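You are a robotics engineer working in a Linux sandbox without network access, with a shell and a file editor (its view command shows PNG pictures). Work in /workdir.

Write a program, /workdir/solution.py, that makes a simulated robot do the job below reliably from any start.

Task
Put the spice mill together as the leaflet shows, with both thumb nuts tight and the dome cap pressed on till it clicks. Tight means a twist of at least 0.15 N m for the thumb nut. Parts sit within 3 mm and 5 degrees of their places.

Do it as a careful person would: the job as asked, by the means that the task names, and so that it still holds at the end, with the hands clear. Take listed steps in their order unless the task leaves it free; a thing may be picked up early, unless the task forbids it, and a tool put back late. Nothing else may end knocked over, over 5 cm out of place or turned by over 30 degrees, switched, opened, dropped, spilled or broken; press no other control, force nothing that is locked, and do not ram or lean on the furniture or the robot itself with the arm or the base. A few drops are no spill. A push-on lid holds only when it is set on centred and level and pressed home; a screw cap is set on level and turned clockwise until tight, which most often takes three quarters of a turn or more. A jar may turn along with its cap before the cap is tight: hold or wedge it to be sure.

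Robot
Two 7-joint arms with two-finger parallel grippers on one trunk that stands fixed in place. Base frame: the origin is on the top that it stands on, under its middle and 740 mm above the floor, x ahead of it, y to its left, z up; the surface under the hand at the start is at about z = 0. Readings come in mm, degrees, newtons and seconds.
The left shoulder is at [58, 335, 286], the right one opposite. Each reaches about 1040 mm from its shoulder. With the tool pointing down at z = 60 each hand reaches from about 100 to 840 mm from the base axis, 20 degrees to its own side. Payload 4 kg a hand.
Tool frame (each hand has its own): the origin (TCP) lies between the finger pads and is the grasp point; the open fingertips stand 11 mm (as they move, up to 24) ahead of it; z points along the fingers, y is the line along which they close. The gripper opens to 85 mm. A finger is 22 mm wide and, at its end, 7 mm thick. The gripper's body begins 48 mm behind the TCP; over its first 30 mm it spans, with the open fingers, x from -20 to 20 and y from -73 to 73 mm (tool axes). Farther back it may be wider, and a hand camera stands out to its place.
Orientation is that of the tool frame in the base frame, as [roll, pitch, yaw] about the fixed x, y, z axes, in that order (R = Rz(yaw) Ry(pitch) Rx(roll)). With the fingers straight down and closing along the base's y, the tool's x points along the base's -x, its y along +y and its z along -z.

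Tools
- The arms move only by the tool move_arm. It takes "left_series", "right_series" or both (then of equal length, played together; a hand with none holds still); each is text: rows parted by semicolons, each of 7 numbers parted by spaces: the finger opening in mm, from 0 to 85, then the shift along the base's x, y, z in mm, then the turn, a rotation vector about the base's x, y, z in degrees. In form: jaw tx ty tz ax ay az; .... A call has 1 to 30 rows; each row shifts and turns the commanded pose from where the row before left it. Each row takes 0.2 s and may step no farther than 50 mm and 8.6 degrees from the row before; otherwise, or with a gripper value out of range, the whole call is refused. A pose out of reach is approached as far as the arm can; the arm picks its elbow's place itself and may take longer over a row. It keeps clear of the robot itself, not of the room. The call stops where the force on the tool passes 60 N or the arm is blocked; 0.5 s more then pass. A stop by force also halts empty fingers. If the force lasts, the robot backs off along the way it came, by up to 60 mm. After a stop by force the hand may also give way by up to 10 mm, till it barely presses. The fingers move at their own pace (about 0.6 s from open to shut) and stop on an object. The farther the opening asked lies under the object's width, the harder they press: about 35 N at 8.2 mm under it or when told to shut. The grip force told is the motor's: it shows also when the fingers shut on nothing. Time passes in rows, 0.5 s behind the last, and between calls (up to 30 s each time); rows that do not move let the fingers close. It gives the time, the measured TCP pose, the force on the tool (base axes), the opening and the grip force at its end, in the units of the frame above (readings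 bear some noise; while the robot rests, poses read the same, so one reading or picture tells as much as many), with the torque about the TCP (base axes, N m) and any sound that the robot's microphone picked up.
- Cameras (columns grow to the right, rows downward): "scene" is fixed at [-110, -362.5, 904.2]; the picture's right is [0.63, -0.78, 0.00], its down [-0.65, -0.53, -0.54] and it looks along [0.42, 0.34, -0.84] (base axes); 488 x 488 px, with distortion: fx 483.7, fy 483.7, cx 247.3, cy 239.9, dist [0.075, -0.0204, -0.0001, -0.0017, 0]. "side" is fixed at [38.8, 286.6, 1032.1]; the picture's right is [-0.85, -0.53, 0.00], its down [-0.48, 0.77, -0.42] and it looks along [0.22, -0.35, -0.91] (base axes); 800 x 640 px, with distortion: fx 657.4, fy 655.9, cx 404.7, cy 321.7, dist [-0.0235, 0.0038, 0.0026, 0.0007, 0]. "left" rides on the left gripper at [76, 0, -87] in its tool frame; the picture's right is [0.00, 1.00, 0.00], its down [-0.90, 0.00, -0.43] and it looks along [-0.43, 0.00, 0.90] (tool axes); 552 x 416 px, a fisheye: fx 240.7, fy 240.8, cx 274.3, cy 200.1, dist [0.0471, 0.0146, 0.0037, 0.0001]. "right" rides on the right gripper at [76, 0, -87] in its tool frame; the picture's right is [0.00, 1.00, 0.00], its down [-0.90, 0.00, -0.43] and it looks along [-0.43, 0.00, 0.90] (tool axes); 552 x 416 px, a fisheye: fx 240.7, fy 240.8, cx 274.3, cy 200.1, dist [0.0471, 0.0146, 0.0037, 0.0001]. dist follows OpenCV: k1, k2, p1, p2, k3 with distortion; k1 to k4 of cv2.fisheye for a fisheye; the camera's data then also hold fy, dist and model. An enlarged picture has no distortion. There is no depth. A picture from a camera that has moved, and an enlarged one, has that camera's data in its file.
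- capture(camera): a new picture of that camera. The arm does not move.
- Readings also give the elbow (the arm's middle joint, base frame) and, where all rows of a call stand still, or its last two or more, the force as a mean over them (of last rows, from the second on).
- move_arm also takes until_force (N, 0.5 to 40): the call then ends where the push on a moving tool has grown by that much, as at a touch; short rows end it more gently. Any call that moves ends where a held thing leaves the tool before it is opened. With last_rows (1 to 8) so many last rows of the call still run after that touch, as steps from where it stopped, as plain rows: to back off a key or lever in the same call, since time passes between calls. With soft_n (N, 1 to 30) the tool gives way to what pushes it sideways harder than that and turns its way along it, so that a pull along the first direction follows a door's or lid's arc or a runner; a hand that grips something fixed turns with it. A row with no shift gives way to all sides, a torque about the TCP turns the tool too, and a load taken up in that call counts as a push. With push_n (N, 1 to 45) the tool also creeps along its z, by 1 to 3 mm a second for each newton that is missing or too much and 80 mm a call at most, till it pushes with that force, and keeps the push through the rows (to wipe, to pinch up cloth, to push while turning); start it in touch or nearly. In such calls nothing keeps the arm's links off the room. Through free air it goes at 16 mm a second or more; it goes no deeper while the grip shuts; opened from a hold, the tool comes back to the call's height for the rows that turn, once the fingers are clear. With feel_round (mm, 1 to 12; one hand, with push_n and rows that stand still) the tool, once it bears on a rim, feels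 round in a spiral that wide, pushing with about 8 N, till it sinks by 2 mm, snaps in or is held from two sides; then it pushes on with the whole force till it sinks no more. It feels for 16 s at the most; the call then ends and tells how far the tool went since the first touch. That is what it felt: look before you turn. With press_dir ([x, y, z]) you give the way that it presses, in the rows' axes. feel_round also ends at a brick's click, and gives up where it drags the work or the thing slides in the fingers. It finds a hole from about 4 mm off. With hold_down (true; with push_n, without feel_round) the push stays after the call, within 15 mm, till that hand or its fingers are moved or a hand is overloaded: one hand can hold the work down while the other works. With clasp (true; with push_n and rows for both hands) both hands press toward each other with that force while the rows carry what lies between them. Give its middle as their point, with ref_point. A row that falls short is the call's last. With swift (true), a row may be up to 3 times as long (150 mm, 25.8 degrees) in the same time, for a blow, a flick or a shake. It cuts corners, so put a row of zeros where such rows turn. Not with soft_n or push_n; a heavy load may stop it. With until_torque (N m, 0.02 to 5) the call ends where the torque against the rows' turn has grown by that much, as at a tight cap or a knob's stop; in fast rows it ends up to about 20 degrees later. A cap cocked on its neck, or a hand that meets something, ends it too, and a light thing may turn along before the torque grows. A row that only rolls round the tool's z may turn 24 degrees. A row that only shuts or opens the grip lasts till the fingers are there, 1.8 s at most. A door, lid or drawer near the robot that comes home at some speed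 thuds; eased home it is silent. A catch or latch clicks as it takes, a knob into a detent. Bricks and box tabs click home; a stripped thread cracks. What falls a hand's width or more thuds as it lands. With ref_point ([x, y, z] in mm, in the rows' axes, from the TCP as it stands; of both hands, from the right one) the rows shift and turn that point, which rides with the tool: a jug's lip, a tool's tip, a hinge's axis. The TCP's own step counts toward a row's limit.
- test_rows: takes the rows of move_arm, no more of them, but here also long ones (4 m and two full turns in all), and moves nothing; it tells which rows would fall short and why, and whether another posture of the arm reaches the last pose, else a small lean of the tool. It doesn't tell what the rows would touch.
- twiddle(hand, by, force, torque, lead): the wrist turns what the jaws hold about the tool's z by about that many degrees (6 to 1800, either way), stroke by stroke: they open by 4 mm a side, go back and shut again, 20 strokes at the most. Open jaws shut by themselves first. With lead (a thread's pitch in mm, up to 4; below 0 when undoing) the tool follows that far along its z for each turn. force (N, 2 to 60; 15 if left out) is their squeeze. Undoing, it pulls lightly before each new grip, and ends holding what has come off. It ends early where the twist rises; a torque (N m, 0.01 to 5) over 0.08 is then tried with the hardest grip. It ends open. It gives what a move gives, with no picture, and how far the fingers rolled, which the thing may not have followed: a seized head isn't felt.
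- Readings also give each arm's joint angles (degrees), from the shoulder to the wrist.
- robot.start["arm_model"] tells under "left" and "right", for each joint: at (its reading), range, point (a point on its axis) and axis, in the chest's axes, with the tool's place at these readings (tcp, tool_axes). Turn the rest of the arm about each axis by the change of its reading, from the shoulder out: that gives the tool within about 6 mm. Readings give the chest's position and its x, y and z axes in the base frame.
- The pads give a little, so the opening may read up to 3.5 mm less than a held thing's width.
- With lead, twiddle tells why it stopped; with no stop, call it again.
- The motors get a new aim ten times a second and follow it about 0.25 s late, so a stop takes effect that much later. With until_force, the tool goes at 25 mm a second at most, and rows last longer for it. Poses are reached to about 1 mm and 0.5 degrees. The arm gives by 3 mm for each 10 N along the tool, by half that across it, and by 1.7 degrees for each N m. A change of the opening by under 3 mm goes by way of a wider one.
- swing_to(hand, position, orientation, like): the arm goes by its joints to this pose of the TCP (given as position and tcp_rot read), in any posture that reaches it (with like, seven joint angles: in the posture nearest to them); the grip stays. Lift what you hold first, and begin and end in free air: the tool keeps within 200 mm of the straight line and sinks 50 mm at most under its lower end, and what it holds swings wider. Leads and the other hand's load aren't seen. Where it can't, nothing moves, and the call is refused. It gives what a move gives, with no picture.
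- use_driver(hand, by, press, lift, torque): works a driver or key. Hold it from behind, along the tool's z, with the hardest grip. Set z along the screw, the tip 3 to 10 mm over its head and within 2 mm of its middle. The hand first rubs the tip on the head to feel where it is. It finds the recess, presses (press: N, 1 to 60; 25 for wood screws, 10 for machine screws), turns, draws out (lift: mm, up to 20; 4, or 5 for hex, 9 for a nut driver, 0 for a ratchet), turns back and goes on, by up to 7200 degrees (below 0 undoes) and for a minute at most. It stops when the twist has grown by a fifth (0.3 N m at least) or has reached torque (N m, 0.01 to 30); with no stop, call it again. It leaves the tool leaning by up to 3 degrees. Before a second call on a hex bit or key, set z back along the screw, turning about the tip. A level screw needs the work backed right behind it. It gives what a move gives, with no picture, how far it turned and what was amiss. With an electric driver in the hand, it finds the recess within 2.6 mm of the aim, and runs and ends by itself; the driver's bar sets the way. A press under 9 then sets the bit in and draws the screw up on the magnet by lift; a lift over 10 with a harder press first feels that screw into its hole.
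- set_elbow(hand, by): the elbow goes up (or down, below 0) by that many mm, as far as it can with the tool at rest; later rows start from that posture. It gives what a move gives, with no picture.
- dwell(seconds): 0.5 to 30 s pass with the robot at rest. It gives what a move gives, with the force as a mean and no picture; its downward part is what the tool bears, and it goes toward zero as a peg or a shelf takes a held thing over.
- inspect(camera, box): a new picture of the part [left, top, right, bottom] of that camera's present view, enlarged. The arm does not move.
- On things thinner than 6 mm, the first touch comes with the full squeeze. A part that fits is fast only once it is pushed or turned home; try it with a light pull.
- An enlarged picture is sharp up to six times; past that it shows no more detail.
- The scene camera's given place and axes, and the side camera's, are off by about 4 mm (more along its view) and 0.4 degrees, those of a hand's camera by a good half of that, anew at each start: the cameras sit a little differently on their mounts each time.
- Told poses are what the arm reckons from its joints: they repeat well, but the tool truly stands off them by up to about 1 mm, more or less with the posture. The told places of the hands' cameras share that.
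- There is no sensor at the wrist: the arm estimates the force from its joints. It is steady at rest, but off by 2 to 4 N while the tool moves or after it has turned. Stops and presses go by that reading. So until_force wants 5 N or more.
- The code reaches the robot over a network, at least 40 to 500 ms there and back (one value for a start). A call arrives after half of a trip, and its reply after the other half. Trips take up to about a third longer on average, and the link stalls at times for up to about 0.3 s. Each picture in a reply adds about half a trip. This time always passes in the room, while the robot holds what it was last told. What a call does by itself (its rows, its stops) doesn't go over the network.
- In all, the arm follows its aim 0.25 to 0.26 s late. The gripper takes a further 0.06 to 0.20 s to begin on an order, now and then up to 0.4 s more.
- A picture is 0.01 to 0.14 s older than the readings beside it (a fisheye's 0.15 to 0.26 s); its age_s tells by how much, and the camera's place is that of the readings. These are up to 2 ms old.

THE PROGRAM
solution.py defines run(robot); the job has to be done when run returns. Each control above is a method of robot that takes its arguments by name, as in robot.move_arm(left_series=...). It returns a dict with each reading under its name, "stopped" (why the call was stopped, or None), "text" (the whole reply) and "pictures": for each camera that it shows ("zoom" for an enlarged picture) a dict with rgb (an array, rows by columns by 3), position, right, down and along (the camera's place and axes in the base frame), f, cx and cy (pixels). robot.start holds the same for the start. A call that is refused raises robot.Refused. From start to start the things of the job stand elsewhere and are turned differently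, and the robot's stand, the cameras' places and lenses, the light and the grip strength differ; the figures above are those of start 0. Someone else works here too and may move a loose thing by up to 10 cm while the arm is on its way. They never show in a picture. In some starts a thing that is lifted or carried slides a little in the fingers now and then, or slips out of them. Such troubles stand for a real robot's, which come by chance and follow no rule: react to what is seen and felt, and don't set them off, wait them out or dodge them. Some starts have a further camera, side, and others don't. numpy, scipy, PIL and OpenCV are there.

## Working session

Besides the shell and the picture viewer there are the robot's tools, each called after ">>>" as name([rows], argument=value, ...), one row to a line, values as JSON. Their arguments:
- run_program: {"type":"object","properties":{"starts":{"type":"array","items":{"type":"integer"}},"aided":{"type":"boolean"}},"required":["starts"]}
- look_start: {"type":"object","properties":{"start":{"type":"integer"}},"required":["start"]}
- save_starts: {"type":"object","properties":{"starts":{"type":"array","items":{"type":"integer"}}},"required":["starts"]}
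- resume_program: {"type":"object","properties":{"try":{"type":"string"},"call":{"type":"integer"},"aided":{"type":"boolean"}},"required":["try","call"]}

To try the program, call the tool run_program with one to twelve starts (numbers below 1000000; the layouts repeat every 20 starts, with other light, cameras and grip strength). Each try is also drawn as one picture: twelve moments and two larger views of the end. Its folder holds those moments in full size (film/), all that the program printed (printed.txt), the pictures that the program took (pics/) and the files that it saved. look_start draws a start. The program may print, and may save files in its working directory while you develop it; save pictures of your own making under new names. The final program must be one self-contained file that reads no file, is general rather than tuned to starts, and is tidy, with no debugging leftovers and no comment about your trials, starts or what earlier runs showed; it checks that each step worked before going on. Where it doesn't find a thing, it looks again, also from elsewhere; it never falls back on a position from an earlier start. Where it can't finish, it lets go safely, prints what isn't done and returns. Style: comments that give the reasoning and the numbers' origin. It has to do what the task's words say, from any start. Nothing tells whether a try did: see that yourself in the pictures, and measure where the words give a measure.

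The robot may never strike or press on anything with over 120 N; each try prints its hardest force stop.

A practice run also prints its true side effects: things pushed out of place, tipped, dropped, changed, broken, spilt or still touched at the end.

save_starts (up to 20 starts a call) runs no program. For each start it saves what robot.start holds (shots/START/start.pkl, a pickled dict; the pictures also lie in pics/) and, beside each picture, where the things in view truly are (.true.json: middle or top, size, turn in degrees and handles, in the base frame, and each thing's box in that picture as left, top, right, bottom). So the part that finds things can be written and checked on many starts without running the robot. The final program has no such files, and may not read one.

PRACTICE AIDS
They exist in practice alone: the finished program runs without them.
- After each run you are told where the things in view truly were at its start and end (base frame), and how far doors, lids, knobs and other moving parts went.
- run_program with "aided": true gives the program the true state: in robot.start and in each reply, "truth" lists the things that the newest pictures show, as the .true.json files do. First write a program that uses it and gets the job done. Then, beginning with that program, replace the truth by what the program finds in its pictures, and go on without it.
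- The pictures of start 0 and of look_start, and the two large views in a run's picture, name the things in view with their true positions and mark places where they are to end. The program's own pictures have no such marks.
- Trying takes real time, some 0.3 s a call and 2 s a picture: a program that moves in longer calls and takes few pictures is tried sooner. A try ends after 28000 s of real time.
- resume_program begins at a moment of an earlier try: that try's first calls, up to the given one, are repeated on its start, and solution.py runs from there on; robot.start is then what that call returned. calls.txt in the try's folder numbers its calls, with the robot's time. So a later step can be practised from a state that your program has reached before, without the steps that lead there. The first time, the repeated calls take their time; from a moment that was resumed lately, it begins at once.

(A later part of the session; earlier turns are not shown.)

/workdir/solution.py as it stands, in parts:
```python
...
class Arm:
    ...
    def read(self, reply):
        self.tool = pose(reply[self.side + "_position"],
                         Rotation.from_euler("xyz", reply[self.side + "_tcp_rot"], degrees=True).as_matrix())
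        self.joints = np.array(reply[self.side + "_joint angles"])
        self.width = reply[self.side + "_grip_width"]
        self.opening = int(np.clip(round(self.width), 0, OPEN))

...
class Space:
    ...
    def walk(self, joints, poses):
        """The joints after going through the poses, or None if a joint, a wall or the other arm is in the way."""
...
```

>>> run_program(starts=[1718,3001,3102,3203,3305,3406,3515,3617,3719,3804,3908,4018])

```text
start 1718: the program ran to its end; ended at 1339 s after 396 calls; force stops 0; side effects: none; picture: runs/045_start1718/film.png
truly, at the start (base frame, mm): wooden mill box middle [377.0, 104.0, 62.0], turned -90.0 degrees; little mill drawer middle [145.0, -178.0, 18.0], turned -108.0 degrees; grinding ring middle [288.0, 302.0, 10.0], turned 0.0 degrees; grinding spindle middle [384.0, 208.0, 54.0], turned -108.0 degrees; brass hopper middle [252.0, 221.0, 22.0], turned -117.0 degrees; bearing bridge middle [523.0, 443.0, 5.0], turned -28.0 degrees; steel collar middle [477.0, 110.0, 11.0], turned -148.0 degrees; mill crank middle [170.0, -2.0, 19.0], turned -165.0 degrees; thumb nut middle [127.0, -64.0, 7.0], turned -172.0 degrees; thumb nut middle [338.0, -213.0, 7.0], turned -101.0 degrees; dome cap middle [457.0, 1.0, 9.0], turned 125.0 degrees; leaflet middle [616.0, 109.0, 133.0], turned -88.0 degrees; spindle holder middle [390.0, 300.0, 8.0], turned -90.0 degrees
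truly, at the end (base frame, mm): wooden mill box middle [377.0, 106.0, 62.0], turned -91.0 degrees; little mill drawer middle [357.0, 106.0, 30.0], turned -91.0 degrees; grinding ring middle [377.0, 107.0, 62.0], turned -14.0 degrees; grinding spindle middle [377.0, 106.0, 100.0], turned -92.0 degrees; brass hopper middle [378.0, 107.0, 82.0], turned -137.0 degrees; bearing bridge middle [377.0, 106.0, 109.0], turned -91.0 degrees; steel collar middle [377.0, 106.0, 125.0], turned -173.0 degrees; mill crank middle [376.0, 71.0, 154.0], turned -92.0 degrees; thumb nut middle [376.0, 64.0, 121.0], turned 168.0 degrees; thumb nut middle [378.0, 148.0, 121.0], turned -157.0 degrees; dome cap middle [377.0, 105.0, 155.0], turned 128.0 degrees; spindle holder middle [390.0, 300.0, 8.0], turned -90.0 degrees
Trying to fit the grinding ring: the ring slipped out of the fingers.
The mill is put together.

start 3001: the program ran to its end; ended at 1226 s after 436 calls; force stops 0; side effects: none; picture: runs/045_start3001/film.png
truly, at the start (base frame, mm): wooden mill box middle [166.0, -12.0, 62.0], turned -46.0 degrees; little mill drawer middle [332.0, -291.0, 18.0], turned -77.0 degrees; grinding ring middle [409.0, 12.0, 10.0], turned 98.0 degrees; grinding spindle middle [262.0, 284.0, 54.0], turned 47.0 degrees; brass hopper middle [431.0, 93.0, 22.0], turned 177.0 degrees; bearing bridge middle [416.0, 269.0, 5.0], turned -54.0 degrees; steel collar middle [383.0, -89.0, 11.0], turned -9.0 degrees; mill crank middle [197.0, -276.0, 19.0], turned -64.0 degrees; thumb nut middle [344.0, -40.0, 7.0], turned 152.0 degrees; thumb nut middle [27.0, -86.0, 7.0], turned -24.0 degrees; dome cap middle [315.0, -204.0, 9.0], turned -59.0 degrees; leaflet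 middle [579.0, -10.0, 133.0], turned -90.0 degrees; spindle holder middle [340.0, 150.0, 8.0], turned -90.0 degrees
truly, at the end (base frame, mm): wooden mill box middle [166.0, -24.0, 62.0], turned -39.0 degrees; little mill drawer middle [153.0, -39.0, 30.0], turned -39.0 degrees; grinding ring middle [166.0, -24.0, 62.0], turned 79.0 degrees; grinding spindle middle [166.0, -24.0, 100.0], turned 51.0 degrees; brass hopper middle [166.0, -25.0, 82.0], turned 138.0 degrees; bearing bridge middle [166.0, -24.0, 109.0], turned -39.0 degrees; steel collar middle [166.0, -24.0, 125.0], turned -46.0 degrees; mill crank middle [193.0, -46.0, 154.0], turned -39.0 degrees; thumb nut middle [134.0, 2.0, 121.0], turned 101.0 degrees; thumb nut middle [199.0, -51.0, 121.0], turned -35.0 degrees; dome cap middle [166.0, -24.0, 155.0], turned -49.0 degrees
Trying to fit the crank: the crank slipped out of the fingers.
The mill is put together.

start 3102: the program ran to its end; ended at 1258 s after 440 calls; force stops 0; side effects: none; picture: runs/045_start3102/film.png
truly, at the start (base frame, mm): wooden mill box middle [210.0, -109.0, 62.0], turned -88.0 degrees; little mill drawer middle [382.0, -91.0, 18.0], turned -44.0 degrees; grinding ring middle [337.0, 227.0, 10.0], turned -73.0 degrees; grinding spindle middle [455.0, 216.0, 54.0], turned -27.0 degrees; brass hopper middle [290.0, 339.0, 22.0], turned 91.0 degrees; bearing bridge middle [227.0, 40.0, 5.0], turned -54.0 degrees; steel collar middle [349.0, -185.0, 11.0], turned -47.0 degrees; mill crank middle [346.0, 60.0, 19.0], turned 131.0 degrees; thumb nut middle [97.0, -235.0, 7.0], turned 84.0 degrees; thumb nut middle [249.0, -278.0, 7.0], turned 82.0 degrees; dome cap middle [179.0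, -284.0, 9.0], turned -179.0 degrees; spindle holder middle [390.0, 150.0, 8.0], turned -90.0 degrees; leaflet middle [629.0, -10.0, 133.0], turned -90.0 degrees
truly, at the end (base frame, mm): wooden mill box middle [209.0, -108.0, 62.0], turned -88.0 degrees; little mill drawer middle [190.0, -109.0, 30.0], turned -88.0 degrees; grinding ring middle [209.0, -108.0, 62.0], turned -102.0 degrees; grinding spindle middle [210.0, -108.0, 100.0], turned -90.0 degrees; brass hopper middle [209.0, -108.0, 82.0], turned 98.0 degrees; bearing bridge middle [210.0, -108.0, 109.0], turned -88.0 degrees; steel collar middle [210.0, -108.0, 125.0], turned -52.0 degrees; mill crank middle [210.0, -143.0, 154.0], turned -90.0 degrees; thumb nut middle [211.0, -150.0, 121.0], turned 9.0 degrees; thumb nut middle [208.0, -66.0, 121.0], turned 37.0 degrees; dome cap middle [210.0, -108.0, 155.0], turned 54.0 degrees
Trying to fit the grinding ring: the ring isn't where it was.
The mill is put together.

start 3203: the program ran to its end; ended at 1387 s after 447 calls; force stops 0; side effects: none; picture: runs/045_start3203/film.png
truly, at the start (base frame, mm): wooden mill box middle [228.0, 67.0, 62.0], turned 109.0 degrees; little mill drawer middle [78.0, 156.0, 18.0], turned 18.0 degrees; grinding ring middle [91.0, -40.0, 10.0], turned -40.0 degrees; grinding spindle middle [260.0, -58.0, 54.0], turned -106.0 degrees; brass hopper middle [153.0, 269.0, 22.0], turned -96.0 degrees; bearing bridge middle [389.0, 347.0, 5.0], turned 100.0 degrees; steel collar middle [337.0, -112.0, 11.0], turned -38.0 degrees; mill crank middle [278.0, -171.0, 19.0], turned 29.0 degrees; thumb nut middle [196.0, -297.0, 7.0], turned -136.0 degrees; thumb nut middle [298.0,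 -276.0, 7.0], turned 85.0 degrees; dome cap middle [428.0, -207.0, 9.0], turned -68.0 degrees; leaflet middle [529.0, 90.0, 133.0], turned -90.0 degrees; spindle holder middle [290.0, 250.0, 8.0], turned -90.0 degrees
truly, at the end (base frame, mm): wooden mill box middle [227.0, 68.0, 62.0], turned 109.0 degrees; little mill drawer middle [246.0, 74.0, 30.0], turned 109.0 degrees; grinding ring middle [227.0, 68.0, 62.0], turned -48.0 degrees; grinding spindle middle [227.0, 68.0, 100.0], turned -71.0 degrees; brass hopper middle [227.0, 69.0, 82.0], turned -21.0 degrees; bearing bridge middle [227.0, 67.0, 109.0], turned 109.0 degrees; steel collar middle [228.0, 68.0, 125.0], turned -3.0 degrees; mill crank middle [216.0, 100.0, 154.0], turned 109.0 degrees; thumb nut middle [214.0, 108.0, 121.0], turned -168.0 degrees; thumb nut middle [241.0, 28.0, 121.0], turned 57.0 degrees; dome cap middle [227.0, 68.0, 155.0], turned 21.0 degrees
Trying to fit the grinding ring: the ring slipped out of the fingers.
The mill is put together.

start 3305: the program ran to its end; ended at 1223 s after 391 calls; force stops 0; side effects: none; picture: runs/045_start3305/film.png
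truly, at the start (base frame, mm): wooden mill box middle [192.0, 103.0, 62.0], turned -15.0 degrees; little mill drawer middle [434.0, -253.0, 18.0], turned -68.0 degrees; grinding ring middle [256.0, 258.0, 10.0], turned 179.0 degrees; grinding spindle middle [479.0, 485.0, 54.0], turned 126.0 degrees; brass hopper middle [279.0, 334.0, 22.0], turned -18.0 degrees; bearing bridge middle [313.0, 454.0, 5.0], turned -179.0 degrees; steel collar middle [439.0, -35.0, 11.0], turned -101.0 degrees; mill crank middle [396.0, 120.0, 19.0], turned 172.0 degrees; thumb nut middle [386.0, -174.0, 7.0], turned 172.0 degrees; thumb nut middle [337.0, 44.0, 7.0], turned 69.0 degrees; dome cap middle [149.0, -208.0, 9.0], turned 2.0 degrees; spindle holder middle [390.0, 250.0, 8.0], turned -90.0 degrees; leaflet middle [620.0, 12.0, 133.0], turned -89.0 degrees
truly, at the end (base frame, mm): wooden mill box middle [195.0, 107.0, 62.0], turned -18.0 degrees; little mill drawer middle [189.0, 89.0, 30.0], turned -18.0 degrees; grinding ring middle [195.0, 107.0, 62.0], turned 127.0 degrees; grinding spindle middle [195.0, 107.0, 100.0], turned 70.0 degrees; brass hopper middle [195.0, 107.0, 82.0], turned -71.0 degrees; bearing bridge middle [195.0, 107.0, 109.0], turned 163.0 degrees; steel collar middle [195.0, 107.0, 125.0], turned -30.0 degrees; mill crank middle [227.0, 95.0, 154.0], turned -20.0 degrees; thumb nut middle [235.0, 94.0, 121.0], turned 112.0 degrees; thumb nut middle [155.0, 120.0, 121.0], turned -10.0 degrees; dome cap middle [195.0, 107.0, 155.0], turned 64.0 degrees; spindle holder middle [390.0, 250.0, 8.0], turned -90.0 degrees
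Trying to fit the crank: the crank isn't where it was.
The mill is put together.

start 3406: the program ran to its end; ended at 1369 s after 465 calls; force stops 0; side effects: none; picture: runs/045_start3406/film.png
truly, at the start (base frame, mm): wooden mill box middle [365.0, -44.0, 62.0], turned 41.0 degrees; little mill drawer middle [362.0, -373.0, 18.0], turned 51.0 degrees; grinding ring middle [162.0, 314.0, 10.0], turned -170.0 degrees; grinding spindle middle [401.0, 84.0, 54.0], turned -116.0 degrees; brass hopper middle [403.0, 298.0, 22.0], turned 11.0 degrees; bearing bridge middle [540.0, 243.0, 5.0], turned -59.0 degrees; steel collar middle [114.0, -191.0, 11.0], turned 16.0 degrees; mill crank middle [155.0, 71.0, 19.0], turned 127.0 degrees; thumb nut middle [499.0, -314.0, 7.0], turned -11.0 degrees; thumb nut middle [162.0, -204.0, 7.0], turned -68.0 degrees; dome cap middle [326.0, -205.0, 9.0], turned -26.0 degrees; leaflet middle [596.0, -44.0, 133.0], turned -92.0 degrees; spindle holder middle [390.0, 150.0, 8.0], turned -90.0 degrees
truly, at the end (base frame, mm): wooden mill box middle [321.0, 15.0, 62.0], turned 36.0 degrees; little mill drawer middle [332.0, 0.0, 30.0], turned 36.0 degrees; grinding ring middle [321.0, 15.0, 62.0], turned 171.0 degrees; grinding spindle middle [321.0, 15.0, 100.0], turned -55.0 degrees; brass hopper middle [321.0, 14.0, 82.0], turned -3.0 degrees; bearing bridge middle [320.0, 15.0, 109.0], turned 36.0 degrees; steel collar middle [321.0, 15.0, 125.0], turned 75.0 degrees; mill crank middle [349.0, 35.0, 154.0], turned 35.0 degrees; thumb nut middle [287.0, -9.0, 121.0], turned -16.0 degrees; thumb nut middle [355.0, 40.0, 121.0], turned -58.0 degrees; dome cap middle [321.0, 16.0, 155.0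], turned -31.0 degrees
Trying to put the drawer in: the box isn't where it was.
The mill is put together.

start 3515: the program ran to its end; ended at 1359 s after 414 calls; force stops 0; side effects: none; picture: runs/045_start3515/film.png
truly, at the start (base frame, mm): wooden mill box middle [265.0, -169.0, 62.0], turned 68.0 degrees; little mill drawer middle [461.0, -394.0, 18.0], turned 69.0 degrees; grinding ring middle [338.0, 308.0, 10.0], turned 30.0 degrees; grinding spindle middle [315.0, -8.0, 54.0], turned 17.0 degrees; brass hopper middle [363.0, 211.0, 22.0], turned -87.0 degrees; bearing bridge middle [187.0, 182.0, 5.0], turned -75.0 degrees; steel collar middle [283.0, 53.0, 11.0], turned -80.0 degrees; mill crank middle [28.0, -139.0, 19.0], turned -124.0 degrees; thumb nut middle [445.0, -179.0, 7.0], turned 0.0 degrees; thumb nut middle [299.0, -332.0, 7.0], turned -97.0 degrees; dome cap middle [240.0, -322.0, 9.0], turned 130.0 degrees; leaflet middle [579.0, -60.0, 133.0], turned -90.0 degrees; spindle holder middle [340.0, 100.0, 8.0], turned -90.0 degrees
truly, at the end (base frame, mm): wooden mill box middle [266.0, -167.0, 62.0], turned 59.0 degrees; little mill drawer middle [283.0, -177.0, 30.0], turned 59.0 degrees; grinding ring middle [267.0, -167.0, 62.0], turned -76.0 degrees; grinding spindle middle [266.0, -167.0, 100.0], turned -31.0 degrees; brass hopper middle [266.0, -168.0, 82.0], turned -158.0 degrees; bearing bridge middle [266.0, -168.0, 109.0], turned -120.0 degrees; steel collar middle [266.0, -168.0, 125.0], turned -161.0 degrees; mill crank middle [284.0, -138.0, 154.0], turned 59.0 degrees; thumb nut middle [245.0, -203.0, 121.0], turned -92.0 degrees; thumb nut middle [287.0, -131.0, 121.0], turned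 -114.0 degrees; dome cap middle [267.0, -167.0, 155.0], turned 84.0 degrees
Trying to fit the grinding ring: the ring isn't where it was.
The mill is put together.

start 3617: the program ran to its end; ended at 1301 s after 477 calls; force stops 0; side effects: none; picture: runs/045_start3617/film.png
truly, at the start (base frame, mm): wooden mill box middle [248.0, 42.0, 62.0], turned 21.0 degrees; little mill drawer middle [239.0, -156.0, 18.0], turned 105.0 degrees; grinding ring middle [412.0, -73.0, 10.0], turned -64.0 degrees; grinding spindle middle [242.0, 267.0, 54.0], turned 153.0 degrees; brass hopper middle [125.0, 174.0, 22.0], turned -83.0 degrees; bearing bridge middle [24.0, 219.0, 5.0], turned -147.0 degrees; steel collar middle [178.0, -254.0, 11.0], turned -172.0 degrees; mill crank middle [381.0, 33.0, 19.0], turned 69.0 degrees; thumb nut middle [284.0, -380.0, 7.0], turned -40.0 degrees; thumb nut middle [335.0, -140.0, 7.0], turned 98.0 degrees; dome cap middle [346.0, -243.0, 9.0], turned 34.0 degrees; leaflet middle [579.0, 40.0, 133.0], turned -90.0 degrees; spindle holder middle [340.0, 200.0, 8.0], turned -90.0 degrees
truly, at the end (base frame, mm): wooden mill box middle [247.0, 41.0, 62.0], turned 21.0 degrees; little mill drawer middle [254.0, 23.0, 30.0], turned 21.0 degrees; grinding ring middle [247.0, 41.0, 62.0], turned -54.0 degrees; grinding spindle middle [247.0, 41.0, 100.0], turned 110.0 degrees; brass hopper middle [248.0, 41.0, 82.0], turned -112.0 degrees; bearing bridge middle [247.0, 40.0, 109.0], turned -160.0 degrees; steel collar middle [248.0, 41.0, 125.0], turned -109.0 degrees; mill crank middle [280.0, 53.0, 154.0], turned 20.0 degrees; thumb nut middle [208.0, 26.0, 121.0], turned -5.0 degrees; thumb nut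 middle [286.0, 56.0, 121.0], turned 111.0 degrees; dome cap middle [248.0, 41.0, 155.0], turned 49.0 degrees
Trying to put the drawer in: the drawer slipped out of the fingers.
Trying to fit the bridge: the bridge slipped out of the fingers.
Trying to put the first thumb nut on: the nut slipped out of the fingers.
The mill is put together.

start 3719: the program ran to its end; ended at 1431 s after 459 calls; force stops 0; side effects: none; picture: runs/045_start3719/film.png
truly, at the start (base frame, mm): wooden mill box middle [365.0, 21.0, 62.0], turned -98.0 degrees; little mill drawer middle [373.0, -173.0, 18.0], turned -159.0 degrees; grinding ring middle [136.0, 12.0, 10.0], turned 141.0 degrees; grinding spindle middle [473.0, 112.0, 54.0], turned 152.0 degrees; brass hopper middle [271.0, 282.0, 22.0], turned -175.0 degrees; bearing bridge middle [461.0, 3.0, 5.0], turned 88.0 degrees; steel collar middle [220.0, -96.0, 11.0], turned -32.0 degrees; mill crank middle [221.0, 54.0, 19.0], turned -73.0 degrees; thumb nut middle [393.0, -311.0, 7.0], turned -152.0 degrees; thumb nut middle [209.0, -255.0, 7.0], turned 33.0 degrees; dome cap middle [190.0, -151.0, 9.0], turned 31.0 degrees; leaflet middle [616.0, -49.0, 133.0], turned -88.0 degrees; spindle holder middle [390.0, 150.0, 8.0], turned -90.0 degrees
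truly, at the end (base frame, mm): wooden mill box middle [349.0, 20.0, 62.0], turned -139.0 degrees; little mill drawer middle [336.0, 35.0, 30.0], turned -139.0 degrees; grinding ring middle [348.0, 20.0, 62.0], turned 142.0 degrees; grinding spindle middle [349.0, 20.0, 100.0], turned 132.0 degrees; brass hopper middle [348.0, 21.0, 82.0], turned 162.0 degrees; bearing bridge middle [349.0, 21.0, 109.0], turned 41.0 degrees; steel collar middle [349.0, 20.0, 125.0], turned 40.0 degrees; mill crank middle [323.0, -3.0, 154.0], turned -138.0 degrees; thumb nut middle [317.0, -8.0, 121.0], turned -146.0 degrees; thumb nut middle [380.0, 48.0, 121.0], turned 61.0 degrees; dome cap middle [348.0, 20.0, 155.0], turned 49.0 degrees
Trying to put the first thumb nut on: the nut slipped out of the fingers.
The mill is put together.

start 3804: the program ran to its end; ended at 1251 s after 443 calls; force stops 0; side effects: none; picture: runs/045_start3804/film.png
truly, at the start (base frame, mm): wooden mill box middle [335.0, 0.0, 62.0], turned -86.0 degrees; little mill drawer middle [198.0, -143.0, 18.0], turned 133.0 degrees; grinding ring middle [393.0, 228.0, 10.0], turned 175.0 degrees; grinding spindle middle [286.0, 104.0, 15.0], turned -178.0 degrees; brass hopper middle [121.0, 48.0, 22.0], turned -7.0 degrees; bearing bridge middle [359.0, 280.0, 5.0], turned -178.0 degrees; steel collar middle [194.0, -15.0, 11.0], turned 29.0 degrees; mill crank middle [363.0, -176.0, 19.0], turned 24.0 degrees; thumb nut middle [437.0, -28.0, 7.0], turned 94.0 degrees; thumb nut middle [235.0, -325.0, 7.0], turned 18.0 degrees; dome cap middle [375.0, -122.0, 9.0], turned 180.0 degrees; leaflet middle [579.0, -10.0, 133.0], turned -90.0 degrees; spindle holder middle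 [262.0, 190.0, 8.0], turned -86.0 degrees
truly, at the end (base frame, mm): wooden mill box middle [335.0, -29.0, 62.0], turned -70.0 degrees; little mill drawer middle [317.0, -35.0, 30.0], turned -70.0 degrees; grinding ring middle [335.0, -29.0, 62.0], turned 155.0 degrees; grinding spindle middle [336.0, -29.0, 100.0], turned 21.0 degrees; brass hopper middle [335.0, -29.0, 82.0], turned -7.0 degrees; bearing bridge middle [335.0, -29.0, 109.0], turned 110.0 degrees; steel collar middle [335.0, -29.0, 125.0], turned 39.0 degrees; mill crank middle [348.0, -62.0, 154.0], turned -69.0 degrees; thumb nut middle [321.0, 11.0, 121.0], turned 110.0 degrees; thumb nut middle [349.0, -68.0, 121.0], turned -5.0 degrees; dome cap middle [336.0, -30.0, 155.0], turned -109.0 degrees
The mill is put together.

start 3908: the program ran to its end; ended at 1189 s after 401 calls; force stops 0; side effects: none; picture: runs/045_start3908/film.png
truly, at the start (base frame, mm): wooden mill box middle [301.0, -29.0, 62.0], turned 95.0 degrees; little mill drawer middle [120.0, -23.0, 18.0], turned -48.0 degrees; grinding ring middle [75.0, 115.0, 10.0], turned -86.0 degrees; grinding spindle middle [422.0, 142.0, 54.0], turned -77.0 degrees; brass hopper middle [227.0, 307.0, 22.0], turned -31.0 degrees; bearing bridge middle [413.0, 312.0, 5.0], turned 27.0 degrees; steel collar middle [392.0, -140.0, 11.0], turned 72.0 degrees; mill crank middle [229.0, 105.0, 19.0], turned -32.0 degrees; thumb nut middle [445.0, -163.0, 7.0], turned -102.0 degrees; thumb nut middle [243.0, -146.0, 7.0], turned -127.0 degrees; dome cap middle [309.0, -424.0, 9.0], turned 80.0 degrees; leaflet middle [579.0, 40.0, 133.0], turned -90.0 degrees; spindle holder middle [340.0, 200.0, 8.0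], turned -90.0 degrees
truly, at the end (base frame, mm): wooden mill box middle [299.0, -28.0, 62.0], turned 93.0 degrees; little mill drawer middle [319.0, -27.0, 30.0], turned 93.0 degrees; grinding ring middle [300.0, -28.0, 62.0], turned -118.0 degrees; grinding spindle middle [300.0, -28.0, 100.0], turned -87.0 degrees; brass hopper middle [300.0, -28.0, 82.0], turned -48.0 degrees; bearing bridge middle [300.0, -29.0, 109.0], turned -87.0 degrees; steel collar middle [300.0, -28.0, 125.0], turned 80.0 degrees; mill crank middle [298.0, 6.0, 154.0], turned 93.0 degrees; thumb nut middle [297.0, 14.0, 121.0], turned -126.0 degrees; thumb nut middle [302.0, -70.0, 121.0], turned -164.0 degrees; dome cap middle [300.0, -28.0, 155.0], turned -167.0 degrees
The mill is put together.

start 4018: the program ran to its end; ended at 1192 s after 381 calls; force stops 0; side effects: none; picture: runs/045_start4018/film.png
truly, at the start (base frame, mm): wooden mill box middle [377.0, 104.0, 62.0], turned -90.0 degrees; little mill drawer middle [145.0, -178.0, 18.0], turned -108.0 degrees; grinding ring middle [288.0, 302.0, 10.0], turned 0.0 degrees; grinding spindle middle [384.0, 208.0, 54.0], turned -108.0 degrees; brass hopper middle [252.0, 221.0, 22.0], turned -117.0 degrees; bearing bridge middle [523.0, 443.0, 5.0], turned -28.0 degrees; steel collar middle [477.0, 110.0, 11.0], turned -148.0 degrees; mill crank middle [170.0, -2.0, 19.0], turned -165.0 degrees; thumb nut middle [127.0, -64.0, 7.0], turned -172.0 degrees; thumb nut middle [338.0, -213.0, 7.0], turned -101.0 degrees; dome cap middle [457.0, 1.0, 9.0], turned 125.0 degrees; spindle holder middle [390.0, 300.0, 8.0], turned -90.0 degrees; leaflet middle [616.0, 109.0, 133.0], turned -88.0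 degrees
truly, at the end (base frame, mm): wooden mill box middle [377.0, 104.0, 62.0], turned -92.0 degrees; little mill drawer middle [358.0, 106.0, 30.0], turned -92.0 degrees; grinding ring middle [377.0, 105.0, 62.0], turned -8.0 degrees; grinding spindle middle [377.0, 105.0, 100.0], turned -94.0 degrees; brass hopper middle [377.0, 105.0, 82.0], turned -129.0 degrees; bearing bridge middle [377.0, 105.0, 109.0], turned -92.0 degrees; steel collar middle [377.0, 105.0, 125.0], turned -175.0 degrees; mill crank middle [375.0, 70.0, 154.0], turned -94.0 degrees; thumb nut middle [376.0, 62.0, 121.0], turned 145.0 degrees; thumb nut middle [378.0, 146.0, 121.0], turned -141.0 degrees; dome cap middle [377.0, 104.0, 155.0], turned 128.0 degrees; spindle holder middle [390.0, 300.0, 8.0], turned -90.0 degrees
The mill is put together.
```

View /workdir/runs/045_start3617/film.png

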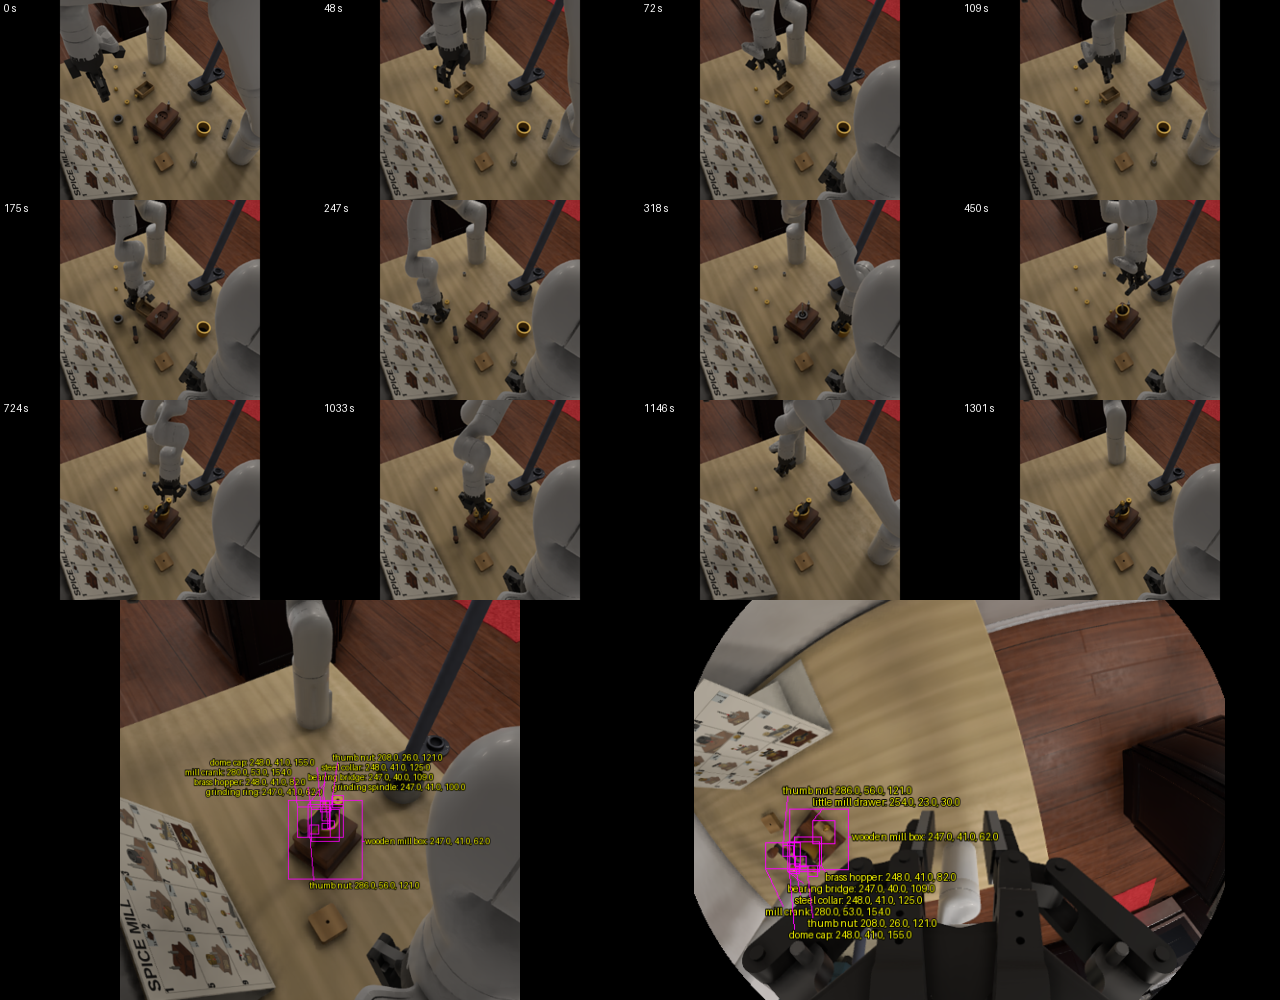

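```bash
cd /workdir; cmp solution.py runs/045_start4018/solution.py && echo "same as tested"; grep -n -i -E "truth|open\(|pickle|harness|debug|todo|trial|start [0-9]|\bruns?\b|print\(" solution.py; python - <<'E'
import ast,re
s=open('/workdir/solution.py').read();t=ast.parse(s)
names=[n.name for n in ast.walk(t) if isinstance(n,(ast.FunctionDef,ast.ClassDef))]+[x.id for n in t.body if isinstance(n,ast.Assign) for g in n.targets for x in ast.walk(g) if isinstance(x,ast.Name)]+[(a.asname or a.name) for n in t.body if isinstance(n,(ast.Import,ast.ImportFrom)) for a in n.names]
print('unused:',[n for n in names if len(re.findall(r'\b'+n+r'\b',s))<2])
E
for d in runs/045_*; do echo $(basename $d) twiddles $(grep -c twiddle $d/calls.txt) slips $(grep -c slipped $d/printed.txt); done
```

```text
same as tested
625:    """How well an edge runs along each point of the outline (-1 to 1), and the points in units of the blur used."""
1642:def bring_into_open(room, thing):
1705:            bring_into_open(room, thing)
2041:            print(f"Trying to {words}: {setback}.")
2052:    print("Not done: " + ", ".join(words for words, *_ in left) if left else "The mill is put together.")
2055:def run(robot):
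unused: ['run', '__call__']
045_start1718 twiddles 10 slips 1
045_start3001 twiddles 10 slips 1
045_start3102 twiddles 10 slips 0
045_start3203 twiddles 10 slips 1
045_start3305 twiddles 10 slips 0
045_start3406 twiddles 10 slips 0
045_start3515 twiddles 10 slips 0
045_start3617 twiddles 10 slips 3
045_start3719 twiddles 10 slips 1
045_start3804 twiddles 10 slips 0
045_start3908 twiddles 10 slips 0
045_start4018 twiddles 10 slips 0
```

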